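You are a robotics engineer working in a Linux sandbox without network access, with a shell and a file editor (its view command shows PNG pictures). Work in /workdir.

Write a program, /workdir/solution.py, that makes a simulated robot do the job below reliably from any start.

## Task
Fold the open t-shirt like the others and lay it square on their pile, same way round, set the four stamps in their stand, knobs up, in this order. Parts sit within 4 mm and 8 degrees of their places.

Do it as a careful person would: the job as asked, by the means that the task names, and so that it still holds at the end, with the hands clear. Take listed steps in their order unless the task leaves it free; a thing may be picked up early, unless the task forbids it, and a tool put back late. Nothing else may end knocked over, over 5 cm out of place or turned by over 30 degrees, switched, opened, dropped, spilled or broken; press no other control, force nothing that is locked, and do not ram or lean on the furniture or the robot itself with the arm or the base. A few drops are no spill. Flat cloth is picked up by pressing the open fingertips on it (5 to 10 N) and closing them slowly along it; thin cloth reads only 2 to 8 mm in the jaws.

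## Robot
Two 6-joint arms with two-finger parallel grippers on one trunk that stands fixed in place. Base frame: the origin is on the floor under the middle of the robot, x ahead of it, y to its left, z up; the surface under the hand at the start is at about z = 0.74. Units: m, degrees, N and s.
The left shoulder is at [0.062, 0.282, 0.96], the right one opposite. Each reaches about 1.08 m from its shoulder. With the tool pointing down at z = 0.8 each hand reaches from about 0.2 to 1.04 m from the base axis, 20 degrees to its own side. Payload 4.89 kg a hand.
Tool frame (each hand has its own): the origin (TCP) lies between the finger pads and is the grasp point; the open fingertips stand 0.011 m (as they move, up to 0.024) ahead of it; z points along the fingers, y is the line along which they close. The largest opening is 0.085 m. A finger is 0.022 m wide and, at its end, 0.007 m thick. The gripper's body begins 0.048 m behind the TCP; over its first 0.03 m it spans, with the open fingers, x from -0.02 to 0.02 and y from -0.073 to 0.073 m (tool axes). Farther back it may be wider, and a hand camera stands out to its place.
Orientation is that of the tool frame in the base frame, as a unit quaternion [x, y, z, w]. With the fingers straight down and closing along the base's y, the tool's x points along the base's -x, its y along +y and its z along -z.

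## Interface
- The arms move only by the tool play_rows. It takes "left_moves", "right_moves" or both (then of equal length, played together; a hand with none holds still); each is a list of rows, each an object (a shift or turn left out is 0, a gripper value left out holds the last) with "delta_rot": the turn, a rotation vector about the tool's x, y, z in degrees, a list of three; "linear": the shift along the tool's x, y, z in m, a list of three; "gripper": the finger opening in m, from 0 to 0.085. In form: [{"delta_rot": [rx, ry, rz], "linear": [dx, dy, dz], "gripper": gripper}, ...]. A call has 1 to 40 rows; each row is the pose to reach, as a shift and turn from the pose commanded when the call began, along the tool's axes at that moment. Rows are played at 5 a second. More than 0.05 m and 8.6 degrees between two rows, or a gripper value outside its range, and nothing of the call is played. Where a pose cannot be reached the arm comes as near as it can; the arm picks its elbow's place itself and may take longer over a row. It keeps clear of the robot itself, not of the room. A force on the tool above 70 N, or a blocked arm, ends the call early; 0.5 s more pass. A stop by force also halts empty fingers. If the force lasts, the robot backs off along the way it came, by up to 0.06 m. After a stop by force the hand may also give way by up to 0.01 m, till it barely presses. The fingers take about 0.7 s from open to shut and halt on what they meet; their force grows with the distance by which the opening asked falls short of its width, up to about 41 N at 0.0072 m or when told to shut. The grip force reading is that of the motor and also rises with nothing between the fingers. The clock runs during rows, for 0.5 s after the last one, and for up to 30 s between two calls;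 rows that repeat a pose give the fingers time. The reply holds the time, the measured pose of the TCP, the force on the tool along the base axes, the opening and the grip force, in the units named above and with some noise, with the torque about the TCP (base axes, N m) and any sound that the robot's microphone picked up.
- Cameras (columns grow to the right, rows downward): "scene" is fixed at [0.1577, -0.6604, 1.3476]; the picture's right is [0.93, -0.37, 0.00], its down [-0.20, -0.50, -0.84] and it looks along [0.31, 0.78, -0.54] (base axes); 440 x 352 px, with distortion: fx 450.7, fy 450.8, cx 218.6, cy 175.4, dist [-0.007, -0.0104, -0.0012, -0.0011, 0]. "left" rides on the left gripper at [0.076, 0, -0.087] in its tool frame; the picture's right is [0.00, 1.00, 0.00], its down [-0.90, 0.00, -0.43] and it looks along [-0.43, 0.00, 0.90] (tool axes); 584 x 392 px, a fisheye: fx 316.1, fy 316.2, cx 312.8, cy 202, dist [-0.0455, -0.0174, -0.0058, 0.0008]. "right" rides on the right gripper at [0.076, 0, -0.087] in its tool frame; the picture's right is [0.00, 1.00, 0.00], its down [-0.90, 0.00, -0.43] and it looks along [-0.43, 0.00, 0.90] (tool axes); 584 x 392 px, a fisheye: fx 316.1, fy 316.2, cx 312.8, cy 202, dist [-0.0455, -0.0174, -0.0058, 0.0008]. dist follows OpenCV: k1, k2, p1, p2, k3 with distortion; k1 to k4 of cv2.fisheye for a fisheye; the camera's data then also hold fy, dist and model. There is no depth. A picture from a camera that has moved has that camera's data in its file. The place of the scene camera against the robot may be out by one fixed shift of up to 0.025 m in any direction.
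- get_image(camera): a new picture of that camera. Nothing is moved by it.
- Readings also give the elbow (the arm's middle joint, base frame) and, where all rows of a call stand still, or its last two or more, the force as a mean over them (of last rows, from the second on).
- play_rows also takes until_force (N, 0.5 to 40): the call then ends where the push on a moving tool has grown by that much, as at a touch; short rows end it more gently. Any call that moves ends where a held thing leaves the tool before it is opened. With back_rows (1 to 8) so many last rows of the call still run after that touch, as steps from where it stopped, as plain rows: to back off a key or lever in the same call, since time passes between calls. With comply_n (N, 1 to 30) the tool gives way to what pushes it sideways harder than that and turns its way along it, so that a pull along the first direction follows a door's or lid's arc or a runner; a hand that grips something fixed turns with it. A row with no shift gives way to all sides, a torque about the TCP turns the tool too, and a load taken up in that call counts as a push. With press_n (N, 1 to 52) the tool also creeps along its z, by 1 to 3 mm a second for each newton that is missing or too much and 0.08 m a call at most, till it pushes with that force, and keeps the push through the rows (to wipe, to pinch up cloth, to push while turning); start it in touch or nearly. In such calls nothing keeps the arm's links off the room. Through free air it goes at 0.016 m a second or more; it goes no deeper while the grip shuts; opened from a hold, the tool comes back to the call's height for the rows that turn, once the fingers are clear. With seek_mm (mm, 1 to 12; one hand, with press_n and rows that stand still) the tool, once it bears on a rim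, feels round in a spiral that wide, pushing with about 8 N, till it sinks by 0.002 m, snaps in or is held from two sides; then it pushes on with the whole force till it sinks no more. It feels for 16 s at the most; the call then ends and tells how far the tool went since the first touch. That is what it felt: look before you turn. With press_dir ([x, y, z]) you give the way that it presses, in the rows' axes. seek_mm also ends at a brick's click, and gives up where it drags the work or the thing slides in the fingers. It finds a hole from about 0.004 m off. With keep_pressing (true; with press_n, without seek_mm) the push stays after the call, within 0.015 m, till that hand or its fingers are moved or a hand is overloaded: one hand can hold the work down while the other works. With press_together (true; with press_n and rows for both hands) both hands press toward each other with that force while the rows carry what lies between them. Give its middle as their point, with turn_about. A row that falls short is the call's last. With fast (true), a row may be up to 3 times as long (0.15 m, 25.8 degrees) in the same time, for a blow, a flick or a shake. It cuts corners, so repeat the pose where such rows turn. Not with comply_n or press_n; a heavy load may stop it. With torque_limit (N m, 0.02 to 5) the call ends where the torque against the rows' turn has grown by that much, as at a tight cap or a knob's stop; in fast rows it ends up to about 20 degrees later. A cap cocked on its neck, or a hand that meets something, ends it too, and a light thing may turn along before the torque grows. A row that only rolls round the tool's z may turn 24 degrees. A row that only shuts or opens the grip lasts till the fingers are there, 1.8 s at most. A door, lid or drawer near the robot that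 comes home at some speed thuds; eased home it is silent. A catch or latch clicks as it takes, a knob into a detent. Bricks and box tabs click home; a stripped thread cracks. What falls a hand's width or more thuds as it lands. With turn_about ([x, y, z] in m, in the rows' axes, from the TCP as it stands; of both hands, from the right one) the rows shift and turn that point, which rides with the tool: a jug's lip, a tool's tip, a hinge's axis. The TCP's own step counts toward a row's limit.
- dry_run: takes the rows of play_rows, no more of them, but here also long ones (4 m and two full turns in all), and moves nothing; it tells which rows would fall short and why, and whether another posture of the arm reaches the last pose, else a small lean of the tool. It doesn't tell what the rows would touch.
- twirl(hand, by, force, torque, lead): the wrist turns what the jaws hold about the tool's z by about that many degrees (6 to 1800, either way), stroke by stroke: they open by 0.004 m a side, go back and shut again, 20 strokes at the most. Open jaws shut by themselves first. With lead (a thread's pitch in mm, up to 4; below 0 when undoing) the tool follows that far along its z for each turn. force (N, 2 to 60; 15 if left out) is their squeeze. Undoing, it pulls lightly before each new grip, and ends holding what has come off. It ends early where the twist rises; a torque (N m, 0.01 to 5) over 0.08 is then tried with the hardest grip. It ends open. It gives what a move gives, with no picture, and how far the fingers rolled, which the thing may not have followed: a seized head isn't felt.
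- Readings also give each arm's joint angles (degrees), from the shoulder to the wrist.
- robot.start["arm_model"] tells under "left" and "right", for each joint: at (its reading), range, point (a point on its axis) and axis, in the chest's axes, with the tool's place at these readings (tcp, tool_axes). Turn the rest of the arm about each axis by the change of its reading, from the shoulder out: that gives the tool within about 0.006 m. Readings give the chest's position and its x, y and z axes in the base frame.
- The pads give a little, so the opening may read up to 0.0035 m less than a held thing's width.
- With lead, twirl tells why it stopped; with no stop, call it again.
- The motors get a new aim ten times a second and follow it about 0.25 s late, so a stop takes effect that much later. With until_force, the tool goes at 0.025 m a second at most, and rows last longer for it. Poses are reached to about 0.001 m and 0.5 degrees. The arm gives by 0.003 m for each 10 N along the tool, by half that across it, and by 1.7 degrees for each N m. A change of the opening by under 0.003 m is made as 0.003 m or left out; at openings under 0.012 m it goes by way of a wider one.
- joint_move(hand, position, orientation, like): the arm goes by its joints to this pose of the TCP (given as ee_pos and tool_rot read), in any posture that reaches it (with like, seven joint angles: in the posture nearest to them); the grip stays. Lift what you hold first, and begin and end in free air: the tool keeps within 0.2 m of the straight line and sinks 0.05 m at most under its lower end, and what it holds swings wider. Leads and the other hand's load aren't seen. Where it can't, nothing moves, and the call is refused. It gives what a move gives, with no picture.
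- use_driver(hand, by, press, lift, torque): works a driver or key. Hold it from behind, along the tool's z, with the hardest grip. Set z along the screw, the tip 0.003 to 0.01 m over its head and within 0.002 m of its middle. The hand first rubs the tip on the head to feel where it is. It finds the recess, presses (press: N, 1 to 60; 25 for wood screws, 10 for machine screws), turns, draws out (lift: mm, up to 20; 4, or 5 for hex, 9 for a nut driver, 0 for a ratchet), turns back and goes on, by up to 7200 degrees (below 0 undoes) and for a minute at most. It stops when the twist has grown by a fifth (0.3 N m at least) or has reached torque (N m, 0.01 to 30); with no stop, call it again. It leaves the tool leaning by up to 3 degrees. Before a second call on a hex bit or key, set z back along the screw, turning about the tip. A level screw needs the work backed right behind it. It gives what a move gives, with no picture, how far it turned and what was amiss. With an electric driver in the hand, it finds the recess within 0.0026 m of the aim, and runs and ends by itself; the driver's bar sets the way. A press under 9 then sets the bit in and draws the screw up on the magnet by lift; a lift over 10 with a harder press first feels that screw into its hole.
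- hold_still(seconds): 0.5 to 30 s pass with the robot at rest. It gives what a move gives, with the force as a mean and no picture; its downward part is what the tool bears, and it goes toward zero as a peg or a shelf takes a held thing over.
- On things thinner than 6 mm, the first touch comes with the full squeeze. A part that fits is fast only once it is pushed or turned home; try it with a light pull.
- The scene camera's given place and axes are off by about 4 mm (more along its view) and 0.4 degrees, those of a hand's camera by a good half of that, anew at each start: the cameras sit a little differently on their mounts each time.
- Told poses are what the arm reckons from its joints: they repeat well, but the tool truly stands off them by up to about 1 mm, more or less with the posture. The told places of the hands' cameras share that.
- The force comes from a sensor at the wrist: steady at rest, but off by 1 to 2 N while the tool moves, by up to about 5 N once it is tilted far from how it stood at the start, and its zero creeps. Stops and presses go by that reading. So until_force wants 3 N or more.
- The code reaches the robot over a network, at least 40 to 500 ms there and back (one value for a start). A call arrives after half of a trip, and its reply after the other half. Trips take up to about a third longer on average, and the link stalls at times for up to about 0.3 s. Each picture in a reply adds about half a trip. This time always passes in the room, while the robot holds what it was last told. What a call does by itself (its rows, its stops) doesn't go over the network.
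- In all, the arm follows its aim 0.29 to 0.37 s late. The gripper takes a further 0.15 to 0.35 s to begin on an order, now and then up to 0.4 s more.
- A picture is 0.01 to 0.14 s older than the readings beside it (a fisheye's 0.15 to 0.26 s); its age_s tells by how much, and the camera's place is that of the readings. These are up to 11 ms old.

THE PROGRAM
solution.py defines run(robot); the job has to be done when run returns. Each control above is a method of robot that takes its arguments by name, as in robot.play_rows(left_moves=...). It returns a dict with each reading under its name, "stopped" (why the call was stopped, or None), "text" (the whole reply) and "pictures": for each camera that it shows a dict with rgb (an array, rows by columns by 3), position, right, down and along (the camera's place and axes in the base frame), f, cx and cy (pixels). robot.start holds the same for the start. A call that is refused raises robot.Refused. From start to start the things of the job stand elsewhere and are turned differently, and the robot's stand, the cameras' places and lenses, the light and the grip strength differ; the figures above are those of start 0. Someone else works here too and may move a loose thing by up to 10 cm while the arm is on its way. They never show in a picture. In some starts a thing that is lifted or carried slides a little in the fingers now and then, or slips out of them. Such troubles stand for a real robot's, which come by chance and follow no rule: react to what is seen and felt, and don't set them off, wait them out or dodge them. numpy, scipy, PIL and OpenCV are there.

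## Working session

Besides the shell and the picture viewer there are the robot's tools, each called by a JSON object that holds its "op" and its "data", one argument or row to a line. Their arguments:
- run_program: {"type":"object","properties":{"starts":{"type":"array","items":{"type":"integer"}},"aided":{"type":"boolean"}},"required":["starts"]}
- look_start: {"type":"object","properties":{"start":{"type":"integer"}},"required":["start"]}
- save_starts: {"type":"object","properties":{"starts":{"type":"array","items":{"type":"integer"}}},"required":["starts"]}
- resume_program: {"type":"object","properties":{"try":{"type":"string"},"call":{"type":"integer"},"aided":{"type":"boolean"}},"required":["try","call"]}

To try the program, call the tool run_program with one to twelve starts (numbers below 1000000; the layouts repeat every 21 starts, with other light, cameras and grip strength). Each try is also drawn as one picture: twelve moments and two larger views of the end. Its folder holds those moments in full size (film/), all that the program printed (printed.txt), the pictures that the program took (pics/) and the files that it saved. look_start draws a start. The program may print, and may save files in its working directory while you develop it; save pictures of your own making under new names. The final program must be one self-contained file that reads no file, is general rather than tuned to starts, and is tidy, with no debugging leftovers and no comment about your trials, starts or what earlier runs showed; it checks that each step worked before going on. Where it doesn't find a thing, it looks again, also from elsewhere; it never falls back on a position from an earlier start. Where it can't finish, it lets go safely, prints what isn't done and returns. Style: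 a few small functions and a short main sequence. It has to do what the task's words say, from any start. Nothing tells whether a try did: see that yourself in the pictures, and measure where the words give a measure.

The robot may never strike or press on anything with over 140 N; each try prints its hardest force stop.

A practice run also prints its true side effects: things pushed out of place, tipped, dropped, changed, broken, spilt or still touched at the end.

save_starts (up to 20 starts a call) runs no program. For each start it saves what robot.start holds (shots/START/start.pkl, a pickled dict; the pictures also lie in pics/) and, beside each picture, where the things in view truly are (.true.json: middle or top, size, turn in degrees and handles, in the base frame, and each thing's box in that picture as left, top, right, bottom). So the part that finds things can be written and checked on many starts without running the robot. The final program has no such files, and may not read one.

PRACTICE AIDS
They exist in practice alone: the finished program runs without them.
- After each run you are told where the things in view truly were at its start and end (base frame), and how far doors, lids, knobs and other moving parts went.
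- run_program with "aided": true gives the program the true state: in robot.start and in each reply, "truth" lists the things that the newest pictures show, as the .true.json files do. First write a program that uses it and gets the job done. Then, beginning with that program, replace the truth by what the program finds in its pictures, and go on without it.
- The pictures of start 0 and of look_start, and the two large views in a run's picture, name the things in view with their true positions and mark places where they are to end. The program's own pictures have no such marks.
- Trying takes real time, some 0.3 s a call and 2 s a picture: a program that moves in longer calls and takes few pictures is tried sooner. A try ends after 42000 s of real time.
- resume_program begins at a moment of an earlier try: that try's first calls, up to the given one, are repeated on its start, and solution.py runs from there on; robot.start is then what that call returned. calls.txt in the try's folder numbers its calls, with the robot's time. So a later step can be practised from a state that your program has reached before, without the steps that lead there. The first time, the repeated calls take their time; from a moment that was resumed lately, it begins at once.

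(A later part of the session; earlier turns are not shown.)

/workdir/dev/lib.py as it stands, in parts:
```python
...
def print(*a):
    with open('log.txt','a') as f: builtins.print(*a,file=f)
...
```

```bash
cd /workdir; cat dev/see.py; cat dev/stamps.py; cat dev/v2.py dev/dbg.py dev/tail.py dev/mk.sh dev/stages.py
```

```text
# ---------------------------------------------------------------- seeing

def balanced(picture):
    """Adds the picture's log colours, taken against those of the grey table top."""
    logs = np.log(cv2.GaussianBlur(picture['rgb'].astype(np.float32), (0, 0), 0.8) + 6)
    red, green, blue = logs.transpose(2, 0, 1)
    grey = (abs(red - green) < 0.15) & (abs(blue - green + 0.07) < 0.2) & (green > 4.6) & (green < 5.5)
    return {**picture, 'logs': logs - (np.median(logs[grey], axis=0) if grey.any() else 5.2)}


def colours(picture, points, z):
    """Log red, green and blue at these points of a level plane; nan where the camera can't see."""
    rays = np.dstack([points, np.full(points.shape[:2], z)]) - picture['position']
    x, y, depth = (rays @ picture[axis] for axis in ('right', 'down', 'along'))
    off = np.hypot(x, y) + 1e-9
    angle = np.arctan2(off, depth)
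    on_hand = len(picture['dist']) == 4
    scale = angle * np.polyval([*picture['dist'][::-1], 1], angle ** 2) / off if on_hand else np.tan(angle) / off
    columns, rows = picture['cx'] + picture['f'] * x * scale, picture['cy'] + picture['fy'] * y * scale
    logs = cv2.remap(picture['logs'], columns.astype(np.float32), rows.astype(np.float32), cv2.INTER_LINEAR,
                     borderValue=(np.nan,) * 3)
    behind_fingers = on_hand & (y > 0.13 * depth) & (abs(x) > 0.29 * depth)
    logs[(angle > 0.95) | behind_fingers] = np.nan
    return logs.transpose(2, 0, 1)


def ramp(value, low, high):
    """Runs from -1 at low to 1 at high; 0 for what is unseen."""
    return np.nan_to_num(np.clip(2 * (value - low) / (high - low) - 1, -1, 1))


def blue_dye(red, green, blue):
    return ramp(np.minimum(blue - np.maximum(red, green), blue + 1.8), 0.18, 0.3)


def cloth(*logs):
    dye = blue_dye(*logs)
    return np.where(binary_fill_holes(dye > 0.5), 1, dye)


def pale_wood(red, green, blue):
    around = cv2.blur(np.nan_to_num(red).clip(-0.5, 0.5), (len(red) // 12,) * 2)
    return np.where((blue < -1.6) & (red < -1.5), 1, ramp(red - around, -0.04, 0.08))


def brown(red, green, blue):
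    return ramp(red - green - 0.05 * green.clip(-1, 0), 0.03, 0.2)


def dark(red, green, blue):
    return -np.nan_to_num(red)


def in_shirt(u, v):
    inside = np.zeros(u.shape, bool)
    for (u0, v0), (u1, v1) in zip(HALF_SHIRT, HALF_SHIRT[1:]):
        inside ^= ((v0 <= abs(v)) != (v1 <= abs(v))) & (u < u0 + (u1 - u0) * (abs(v) - v0) / (v1 - v0))
    return inside


def in_pile(u, v):
    return (abs(u) < 0.11) & (abs(v) < 0.095)


def in_stand(u, v):
    return (abs(u) < 0.116) & (abs(v) < 0.032) & (np.hypot(u % PITCH - PITCH / 2, v) > STAMP_RADIUS)


def in_disc(u, v):
    return np.hypot(u, v) < STAMP_RADIUS


SHIRT = Thing('the open t-shirt', in_shirt, 0.31, 360, cloth, TABLE + 0.004, 0.65)
PILE = Thing('the pile', in_pile, 0.17, 180, cloth, TABLE + 0.035, 0.65)
STAND = Thing('the stamp stand', in_stand, 0.14, 180, pale_wood, STAND_TOP, 0.55)
STAMP = Thing('a loose stamp', in_disc, 0.04, 1, brown, TABLE + 0.015, 0.65)
HOLE = Thing('a hole', in_disc, 0.04, 1, dark, STAND_TOP, 0.05)


def grid(half, cell):
    steps = np.arange(-round(half / cell), round(half / cell) + 1) * cell
    return np.dstack(np.meshgrid(steps, steps, indexing='ij'))


def match(picture, thing, around, spread, headings, cell, allowed=None):
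    """Score and frame of the best place for the thing: its look is inside its shape and not round it."""
    field, patch = around + grid(thing.radius + spread, cell), grid(thing.radius, cell)
    seen = thing.look(*colours(picture, field, thing.z)).astype(np.float32)
    places = field[:1 - len(patch), :1 - len(patch)] - patch[0, 0]
    best = -np.inf, Frame(around, 0)
    for heading in headings:
        mask = thing.shape(*Frame((0, 0), heading).local(patch).transpose(2, 0, 1)).astype(np.float32)
        band = cv2.dilate(mask, np.ones((2 * round(0.012 / cell) + 1,) * 2, np.uint8)) - mask
        scores = cv2.matchTemplate(seen, (mask / mask.sum() - band / band.sum()) / 2, cv2.TM_CCORR)
        if allowed:
            scores[~allowed(places)] = -1
        if scores.max() > best[0]:
            best = scores.max(), Frame(places.reshape(-1, 2)[scores.argmax()], heading)
    return best


def find(picture, thing, around, spread, allowed=None):
    _, rough = match(picture, thing, around, spread, range(0, thing.turn, 6), 0.004, allowed)
    return match(picture, thing, rough.origin, 0.006, rough.heading + np.arange(-4, 4.1, 0.5), 0.0015)


def rim_centre(picture, thing, around):
    """Middle of a stamp or a hole from the edge round it; None where no such circle is near."""
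    score, frame = match(picture, thing, around, 0.02, [0], 0.001)
    centre = frame.origin
    ways, radii = unit(np.arange(0, 360, 5)).T, STAMP_RADIUS + np.linspace(-0.006, 0.006, 61)
    for _ in range(3):
        light = np.exp(colours(picture, centre + ways[:, None] * radii[:, None], thing.z)).sum(axis=0)
        rim = radii[gaussian_filter1d(np.nan_to_num(light), 2, order=1).argmax(axis=1)]
        fit = least_squares(lambda p: ways @ p[:2] + p[2] - rim, [0, 0, np.median(rim)], loss='cauchy', f_scale=3e-4)
        centre = centre + fit.x[:2]
    log('   rim', thing.name, round(score, 2), centre, np.mean(abs(fit.fun) < 7e-4).round(2), fit.x[2].round(4))
    middle, edge = np.median(colours(picture, centre + ways * np.array([[[0.005]], [[0.02]]]), thing.z)[0], axis=1)
    is_round = np.mean(abs(fit.fun) < 7e-4) > 0.45 and abs(fit.x[2] - STAMP_RADIUS) < 0.0018
    if is_round and score > 0.75 * thing.score and middle > edge - 0.6:
        return centre


def look(hand, xy, height=0.38):
    """A picture from above the place, or from as near there as the arm gets."""
    yaw = azimuth(xy - hand.base)
    for back in np.arange(0, 0.45, 0.04):
        rot = orient(yaw, unit(yaw) * (np.degrees(np.arctan2(back, height)) - 10))
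        pose = Pose(np.r_[xy - back * unit(yaw), TABLE + height] - rot.apply(CAMERA), rot, OPEN)
        if hand.reaches(pose):
            hand.travel(pose)
            return hand.picture()
    raise Trouble(f'the {hand.side} hand gets no view of {xy.round(2)}')


def glimpse(robot, thing):
    """Where the pictures from the start suggest that the thing is."""
    found = [find(balanced(picture), thing, np.array([0.65, 0]), 0.6) for picture in robot.start['pictures'].values()]
    return max(found, key=lambda scored: scored[0])[1].origin


def sightings(hands, thing, guesses, allowed=None):
    """Places where the thing seems to be, looking from above the guesses and then from elsewhere."""
    for spot in [*guesses] + sorted(SEARCH_SPOTS, key=lambda spot: np.linalg.norm(spot - guesses[0])):
        if min(np.linalg.norm(spot - hand.base) for hand in hands) < 1:
            score, frame = find(look(take(hands, spot), spot), thing, spot, 0.3, allowed)
            log('  sighting', thing.name, spot, round(score, 2), frame.origin, frame.heading)
            if score > 0.65 * thing.score:
                yield frame, score > thing.score and np.linalg.norm(frame.origin - spot) < 0.06


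def locate(hands, thing, guesses, allowed=None):
    """The thing's frame, as seen from right above it."""
    for frame, sure in sightings(hands, thing, guesses, allowed):
        if not sure:
            score, frame = find(look(take(hands, frame.origin), frame.origin), thing, frame.origin, 0.12, allowed)
            log('  confirm', round(score, 2), frame.origin, frame.heading)
            sure = score > thing.score
        if sure:
            return frame
    raise Trouble(f'{thing.name} was not found')


def outline(hand, frame, *spots, z=TABLE + 0.008):
    """Looks at the garment from above the spots: its points in the frame, and how far each is from its edge."""
    field = grid(0.32, 0.002)
    views = [cloth(*colours(look(hand, frame.at(uv)), frame.at(field), z)) for uv in spots]
    _, parts = cv2.connectedComponents((sum(views) > 0).astype(np.uint8))
    votes = np.bincount(parts[np.all(abs(field) < (0.22, 0.08), axis=2)], minlength=2)[1:]
    if not votes.any():
        raise Trouble('the t-shirt is no longer where it lay')
    mask = parts == 1 + votes.argmax()
    return field[mask], 0.002 * cv2.distanceTransform(mask.astype(np.uint8), cv2.DIST_L2, 5)[mask]


# ---------------------------------------------------------------- the stamps

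NUDGES = [radius * unit(angle) for radius, step in ((0, 360), (0.0015, 60), (0.003, 30)) for angle in range(0, 360, step)]


def pinpoint(hand, thing, xy, bias, turns=(0, 50, -50, 90, -90, 120, -120, 150, -150)):
    """The middle of a stamp or hole (None if it is not there) and the yaw of this close look from right above."""
    ahead = azimuth(xy - hand.base)
    for turn in turns:
        rot = orient(ahead + turn, unit(ahead) * max(0, abs(turn) - 90) * 0.45)
        pose = Pose(np.r_[xy - rot.apply(CAMERA - (0.006, 0, 0))[:2], KNOB_TOP + 0.065], rot)
        if hand.reaches(pose):
            hand.travel(pose, clear=0.11)
            centre = rim_centre(hand.picture(), thing, xy)
            return (None if centre is None else centre - Frame((0, 0), ahead + turn).at(bias)), ahead + turn
    return None, None


def camera_bias(hand, hole):
    """How far the camera's mounting puts close looks off: one hole, seen from two sides, has to agree."""
    looks = [pinpoint(hand, HOLE, hole, np.zeros(2), side * np.array([70, 90, 40, 120])) for side in (1, -1)]
    (first, yaw1), (second, yaw2) = looks
    if first is None or second is None:
        raise Trouble('the holes of the stand were not made out')
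    return np.linalg.solve((Frame((0, 0), yaw1).axes - Frame((0, 0), yaw2).axes).T, first - second)


def pick_stamp(hand, centre):
    """Takes the stamp by its knob; gives the hand's pose from the middle of the stamp's foot, or None."""
    tips = in_reach(hand, centre, 0.023, azimuth(centre - hand.base), np.zeros(2))
    pose = shifted(tips, tips.rot.apply([0, 0, 0.012]) * (1, 1, 0), 0.06)
    hand.travel(shifted(pose, 0.03 * UP), clear=0.11)
    hand.settle()
    if hand.move([pose], until_force=8) and hand.move([shifted(pose, 0, 0)]) and holds_knob(hand):
        say(hand, 'knob')
        offset, closing = hand.pose.pos - np.r_[centre, TABLE], unit(yaw_of(hand.pose) + 90)
        return Pose(offset - np.r_[closing * (offset[:2] @ closing), 0], hand.pose.rot)
    say(hand, 'missed')
    let_go(hand)


def holds_knob(hand):
    return 0.02 < hand.gap < 0.032


def let_go(hand):
    hand.move([shifted(hand.aim, 0, 0.055)])
    hand.move([shifted(hand.aim, 0.05 * UP)])


def lower_stamp(hand, hold, xy, floor):
    """Lowers the held stamp at xy till it bears; on a rim it lifts and tries close by. Tells if it got down."""
    turn = spin(azimuth(xy - hand.base) - yaw_of(hold))
    down = Pose(turn.apply(hold.pos) + np.r_[xy, floor], turn * hold.rot)
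    hand.travel(shifted(down, 0.022 * UP), clear=0.11)
    hand.settle()
    for nudge in NUDGES:
        hand.go([shifted(down, np.r_[nudge, 0.016])])
        hand.move([shifted(down, np.r_[nudge, -0.003])], until_force=8)
        depth = hand.pose.pos[2] - down.pos[2]
        log('lowered', nudge, hand.pose.pos - down.pos, hand.gap)
        if depth < 0.004 or not holds_knob(hand):
            break
        hand.go([shifted(hand.aim, 0.005 * UP)])
        hand.settle()
    return depth < 0.004


def move_stamp(hand, stamp, hole, bias):
    """Brings the stamp to the hole, or back to where it stood if it does not go in."""
    hold = pick_stamp(hand, stamp)
    if hold is None:
        return
    try:
        hole, _ = pinpoint(hand, HOLE, hole, bias)
        log('hole', hole, things(hand, 'stamp stand'))
        if hole is None or not lower_stamp(hand, hold, hole, HOLE_FLOOR):
            lower_stamp(hand, hold, stamp, TABLE)
    except Trouble as trouble:
        log('TROUBLE', trouble); say(hand, 'lost')
        if holds_knob(hand):
            lower_stamp(hand, hold, stamp, TABLE)
    let_go(hand)


def next_stamp(hand, stand, filled, bias):
    """The middle of a stamp that is not in the stand yet."""
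    taken = list(filled)

    def loose(places):
        distances = [np.linalg.norm(places - place, axis=-1) for place in taken]
        return (np.linalg.norm(places - stand.origin, axis=-1) < 0.45) & np.all(np.greater(distances, 0.035), axis=0)

    for frame, _ in sightings([hand], STAMP, [stand.origin], loose):
        centre, _ = pinpoint(hand, STAMP, frame.origin, bias)
        if centre is not None:
            log('stamp', centre, [t for t in things(hand, 'round stamp') if np.linalg.norm(t['centre'][:2] - centre) < .03])
            return centre
        taken.append(frame.origin)
    raise Trouble('a stamp was not found')


def set_stamps(hands):
    stand = locate(hands, STAND, [glimpse(hands[0].robot, STAND)])
    hand = take(hands, stand.origin)
    bias = camera_bias(hand, stand.at(HOLES[1]))
    log('bias', bias)
    for _ in range(12):
        stand = locate([hand], STAND, [stand.origin])
        picture, filled, free = look(hand, stand.origin), [], []
        for hole in stand.at(HOLES):
            score = brown(*colours(picture, hole + grid(0.016, 0.002), STAND_TOP + 0.01)).mean()
            log('   fill', round(score, 2))
            (filled if score > -0.3 else free).append(hole)
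        if not free:
            log('END', things(hand, 'round stamp'), things(hand, 'stamp stand'))
            return
        move_stamp(hand, next_stamp(hand, stand, filled, bias), free[0], bias)
    raise Trouble('the stand is not full')

SH = [('s', 1), ('h', 1), ('s', -1), ('h', -1)]
V = dict(order=SH, du=.015, back=.035, H=.1, cd=.017, cf=45, cl=15, cu=.02, cv=.04, cH=.05, along=False,
         hin=.012, hl=10, hop=.04, short=.085, hl1=50, hH=.19, hz=.05, tilt=30, gop=.045, adv=.015, end=.1, ret=0, ez=.025, u0=-.135, al=20)
U = dict(along=True, hl=0, hin=.022, hop=.03, short=.05, hz=.04)
V.update({3: dict(al=30), 0: dict(U, al=30), 9: dict(U, al=10, gop=.07, hH=.15),
          14: dict(back=.03, du=0, short=.035, gop=.06, adv=.025), 8: dict(U, back=.03, du=0, short=.01, gop=.06, adv=.025, hin=.012),
          17: dict(U, back=.03, du=-.015, short=.02, gop=.06, adv=.03, tilt=40),
          1: dict(back=.025, du=.03, cv=0, short=.07), 5: dict(U, back=.025, du=.03, cv=0, short=.04),
          11: dict(U, back=.025, du=.03, cv=0, hH=.14, al=0, short=.04), 2: dict(U, back=.015, cv=.015, hin=.03),
          4: dict(U, back=.03, cv=-.01, short=.02, gop=.06, hin=.03), 18: dict(U, back=.025, cv=.01, al=10, hin=.008, short=.03)}[START])
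def run(robot):
    hands = [Hand(robot, 'left'), Hand(robot, 'right')]
    fold_shirt(hands)


import os, builtins, pickle
np.set_printoptions(precision=4, suppress=True, linewidth=160)
START = int(os.getcwd().split('start')[-1]) if 'start' in os.getcwd() else -1
def log(*a):
    with open('log.txt', 'a') as f: builtins.print(*a, file=f)
_n = [0]; TAG = ['look']; H = []
def snap(hand, name):
    r = hand.robot.get_image(camera=hand.side); c = r['pictures'][hand.side]; _n[0] += 1; hand.truth = r.get('truth')
    pickle.dump((c, hand.truth), open(f'snap{_n[0]:02d}_{name}.pkl', 'wb')); return c
def say(hand, tag):
    L = hand.reply; h = hand.side
    log(tag, 't', L['t'], 'p', L[h + '_ee_pos'], 'F', L[h + '_ft_force'], 'gap', L[h + '_finger_gap'], 'gf', L[h + '_grip_force'], L['stopped'])
def things(hand, name):
    return [{k: v for k, v in t.items() if k in ("centre","yaw","tilt","corners","top_z","neck","own_corners")} for t in hand.truth or [] if t["name"] == name]

W = []
def place_watcher(hands, hand, shirt):
    other = [h for h in hands if h is not hand][0]; d = np.sign(other.base[1]); t = shirt.at((0.12, 0))
    pose = Pose(np.r_[min(t[0] + .08, .8), t[1] + .42 * d, .95], orient(-90 * d, 52 * unit(-90 * d + 12 * -d)), OPEN)
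    if other.reaches(pose): other.travel(pose); W[:] = [other]
def watch(name):
    if W: snap(W[0], 'w' + name)


_run = run
def run(robot):
    import traceback
    try: _run(robot)
    except Exception: log(traceback.format_exc()); builtins.print('EXC')
#!/bin/bash
cd /workdir/dev; cat "$@" > /workdir/solution.py; python3 -c "import ast;ast.parse(open('/workdir/solution.py').read())"
# stages.py batch starts... : ortho views of strip (2 looks), packet, hang, end (true pile drawn), side
import sys,glob,cv2,numpy as np,pickle
sys.path.insert(0,'/workdir/dev'); from cam import *
def view(c,o,head,hu,hv,z,res):
    a=np.radians(head); U=np.array([np.cos(a),np.sin(a)]); Vv=np.array([-U[1],U[0]])
    us=np.arange(-hu,hu,res); vs=np.arange(hv,-hv,-res)
    P=o+us[None,:,None]*U+vs[:,None,None]*Vv; P=np.dstack([P,np.full(P.shape[:2],z)])
    r=P-c['position']; x,y,d=(r@np.array(c[k]) for k in('right','down','along')); off=np.hypot(x,y)+1e-9; an=np.arctan2(off,d)
    s=an*np.polyval([*c['dist'][::-1],1],an**2)/off
    return cv2.remap(c['rgb'],(c['cx']+c['f']*x*s).astype('f4'),(c['cy']+c['fy']*y*s).astype('f4'),cv2.INTER_LINEAR)
def L(f): return pickle.load(open(f,'rb'))
def gam(im): return (255*(im/255.)**.8).astype(np.uint8)
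import re
rows=[]; res=.0012; Hh=int(np.ceil(.3/res))
def fit(im,w=None):
    s=Hh/im.shape[0]; im=cv2.resize(im,(w or int(im.shape[1]*s),Hh),interpolation=cv2.INTER_AREA); return im
def grid(im,hu,vs=(),us=()):
    for v in vs: y=int((.15-v)/res); im[y,::4]=(255,255,0)
    for u in us: x=int((hu+u)/res); im[::4,x]=(255,255,0)
    return im
for s in sys.argv[2:]:
    d=f'/workdir/runs/{sys.argv[1]}_start{s}'; lg=open(d+'/log.txt').read()
    m=re.search(r'^SHIRT \[\s*(\S+)\s+(\S+)\s*\] (\S+)',lg,re.M) or re.search(r'sighting the open t-shirt \[.*?\] \S+ \[\s*(\S+)\s+(\S+)\s*\] (\S+)',lg)
    o=np.array([float(m[1]),float(m[2].strip(']'))]); head=float(m[3]); a=np.radians(head); U=np.array([np.cos(a),np.sin(a)])
    F=lambda t:sorted(glob.glob(f'{d}/snap*_{t}.pkl'))
    blank=lambda w:np.zeros((Hh,w,3),np.uint8); r=[]
    st=F('strip')
    if len(st)>1:
        A,B=(view(L(f)[0],o,head,.26,.15,.748,res) for f in st[:2]); k=A.shape[1]//2; A[:,:k]=B[:,:k]; r.append(fit(grid(gam(A),.26,(-.0945,.0945),(-.22,0)),433))
    else: r.append(blank(433))
    def wv(t):
        f=F('w'+t); return fit(gam(L(f[0])[0]['rgb'][::-1,::-1][110:370,140:420]),270) if f else blank(270)
    if F('wapex'): r.append(wv('apex'))
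    pk=F('packet'); r.append(fit(grid(gam(view(L(pk[0])[0],o+.1*U,head,.17,.15,.755,res)),.17,(-.0945,.0945),(-.1,)),283) if pk else blank(283))
    if F('wapex'): r+=[wv('roll'),wv('up')]
    else: h=F('hang'); r.append(fit(gam(L(h[-1])[0]['rgb']),372) if h else blank(372))
    e=F('end')
    if e:
        c,tr=L(e[-1]); p=[t for t in tr or [] if t['name']=='folded blue t-shirt']
        if p: p=max(p,key=lambda t:t['centre'][2]); po,ph=np.array(p['centre'][:2]),p['yaw']+90
        else: m=re.search(r'^pile \[\s*(\S+)\s+(\S+)\s*\] (\S+)',lg,re.M); po,ph=np.array([float(m[1]),float(m[2])]),float(m[3])
        if np.cos(np.radians(ph-head))<0: ph+=180
        r.append(fit(grid(gam(view(c,po,ph,.17,.15,.797,res)),.17,(-.0945,.0945),(-.1145,.1145)),283))
    else: r.append(blank(283))
    sd=F('side'); r.append(fit(gam(L(sd[-1])[0]['rgb'][::-1,::-1][40:300,130:430]),210) if sd else blank(210))
    im=np.hstack(r); cv2.putText(im,s,(4,18),0,.6,(255,0,0),2); rows.append(im)
Wd=max(r.shape[1] for r in rows); rows=[cv2.copyMakeBorder(r,0,0,0,Wd-r.shape[1],0) for r in rows]
cv2.imwrite('/workdir/out/m.png',np.vstack(rows)[...,::-1])
```

View /workdir/start0/pics/000_scene.png

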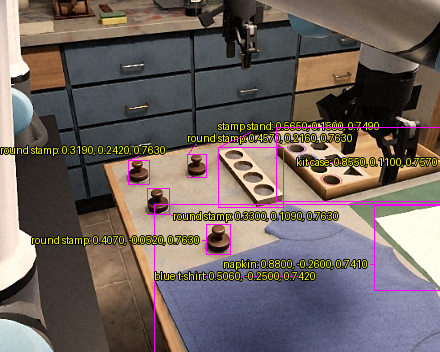

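View /workdir/out/m.png

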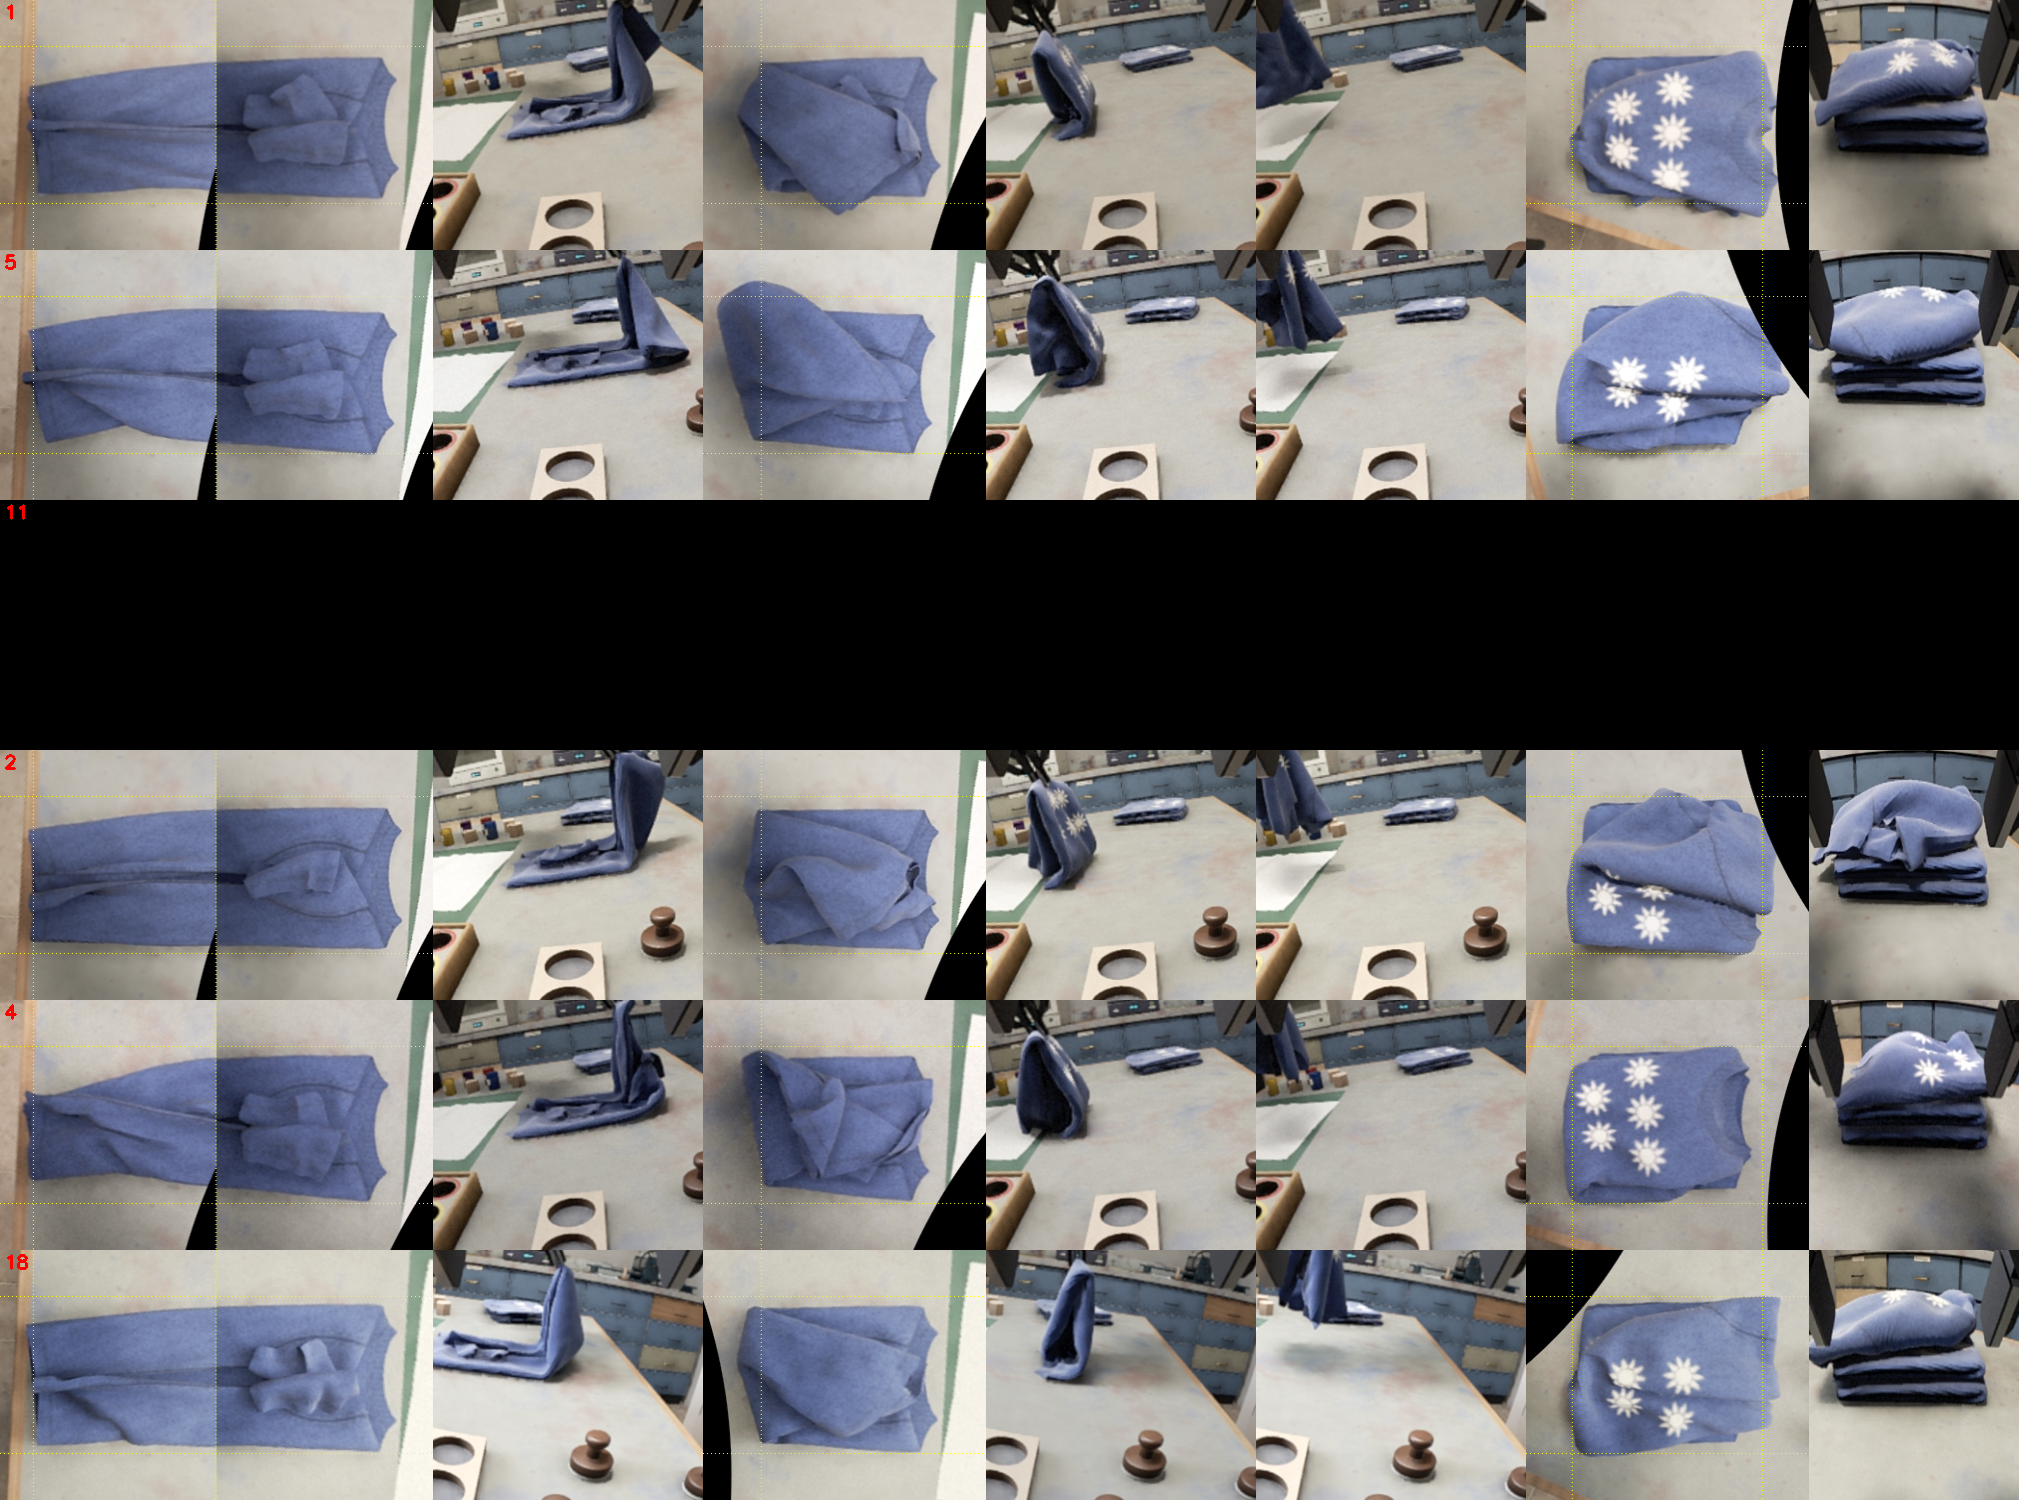

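```bash
cd /workdir; python3 dev/stages.py 016 0 9 17 3; cp out/m.png out/m1.png; python3 - <<'E'
import json
for s in (0,3):
    import glob
    for f in sorted(glob.glob(f'shots/{s}/pics/*.true.json')):
        print(f)
        d=json.load(open(f))
        for t in (d if isinstance(d,list) else d.get('things',d)):
            if 'shirt' in str(t): print(t)
E
```

```text
shots/0/pics/000_left.true.json
{'name': 'blue t-shirt', 'centre': [0.506, -0.25, 0.742], 'corners': [[0.283, -0.428, 0.742], [0.634, -0.496, 0.743], [0.608, 0.008, 0.743], [0.266, -0.096, 0.742]], 'top_z': 0.748, 'own_corners': [[0.283, -0.428, 0.742], [0.266, -0.096, 0.742], [0.608, 0.008, 0.743], [0.634, -0.496, 0.743]], 'lies_open': 1.0, 'neck': [0.709, -0.239, 0.742], 'box': [-10, -97, 186, 233]}
shots/0/pics/000_right.true.json
{'name': 'blue t-shirt', 'centre': [0.506, -0.25, 0.742], 'corners': [[0.283, -0.428, 0.742], [0.634, -0.496, 0.743], [0.608, 0.008, 0.743], [0.266, -0.096, 0.742]], 'top_z': 0.748, 'own_corners': [[0.283, -0.428, 0.742], [0.266, -0.096, 0.742], [0.608, 0.008, 0.743], [0.634, -0.496, 0.743]], 'lies_open': 1.0, 'neck': [0.709, -0.239, 0.742], 'box': [73, -93, 498, 242]}
shots/0/pics/000_scene.true.json
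{'name': 'blue t-shirt', 'centre': [0.506, -0.25, 0.742], 'corners': [[0.283, -0.428, 0.742], [0.634, -0.496, 0.743], [0.608, 0.008, 0.743], [0.266, -0.096, 0.742]], 'top_z': 0.748, 'own_corners': [[0.283, -0.428, 0.742], [0.266, -0.096, 0.742], [0.608, 0.008, 0.743], [0.634, -0.496, 0.743]], 'lies_open': 1.0, 'neck': [0.709, -0.239, 0.742], 'box': [154, 204, 442, 354]}
shots/3/pics/000_left.true.json
{'name': 'blue t-shirt', 'centre': [0.744, 0.25, 0.742], 'corners': [[0.966, 0.428, 0.742], [0.616, 0.496, 0.743], [0.642, -0.008, 0.743], [0.984, 0.096, 0.742]], 'top_z': 0.748, 'own_corners': [[0.966, 0.428, 0.742], [0.984, 0.096, 0.742], [0.642, -0.008, 0.743], [0.616, 0.496, 0.743]], 'lies_open': 1.0, 'neck': [0.541, 0.239, 0.742], 'box': [140, 121, 450, 337]}
shots/3/pics/000_right.true.json
{'name': 'blue t-shirt', 'centre': [0.744, 0.25, 0.742], 'corners': [[0.966, 0.428, 0.742], [0.616, 0.496, 0.743], [0.642, -0.008, 0.743], [0.984, 0.096, 0.742]], 'top_z': 0.748, 'own_corners': [[0.966, 0.428, 0.742], [0.984, 0.096, 0.742], [0.642, -0.008, 0.743], [0.616, 0.496, 0.743]], 'lies_open': 1.0, 'neck': [0.541, 0.239, 0.742], 'box': [511, 31, 633, 295]}
shots/3/pics/000_scene.true.json
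{'name': 'blue t-shirt', 'centre': [0.744, 0.25, 0.742], 'corners': [[0.966, 0.428, 0.742], [0.616, 0.496, 0.743], [0.642, -0.008, 0.743], [0.984, 0.096, 0.742]], 'top_z': 0.748, 'own_corners': [[0.966, 0.428, 0.742], [0.984, 0.096, 0.742], [0.642, -0.008, 0.743], [0.616, 0.496, 0.743]], 'lies_open': 1.0, 'neck': [0.541, 0.239, 0.742], 'box': [227, 142, 442, 320]}
```

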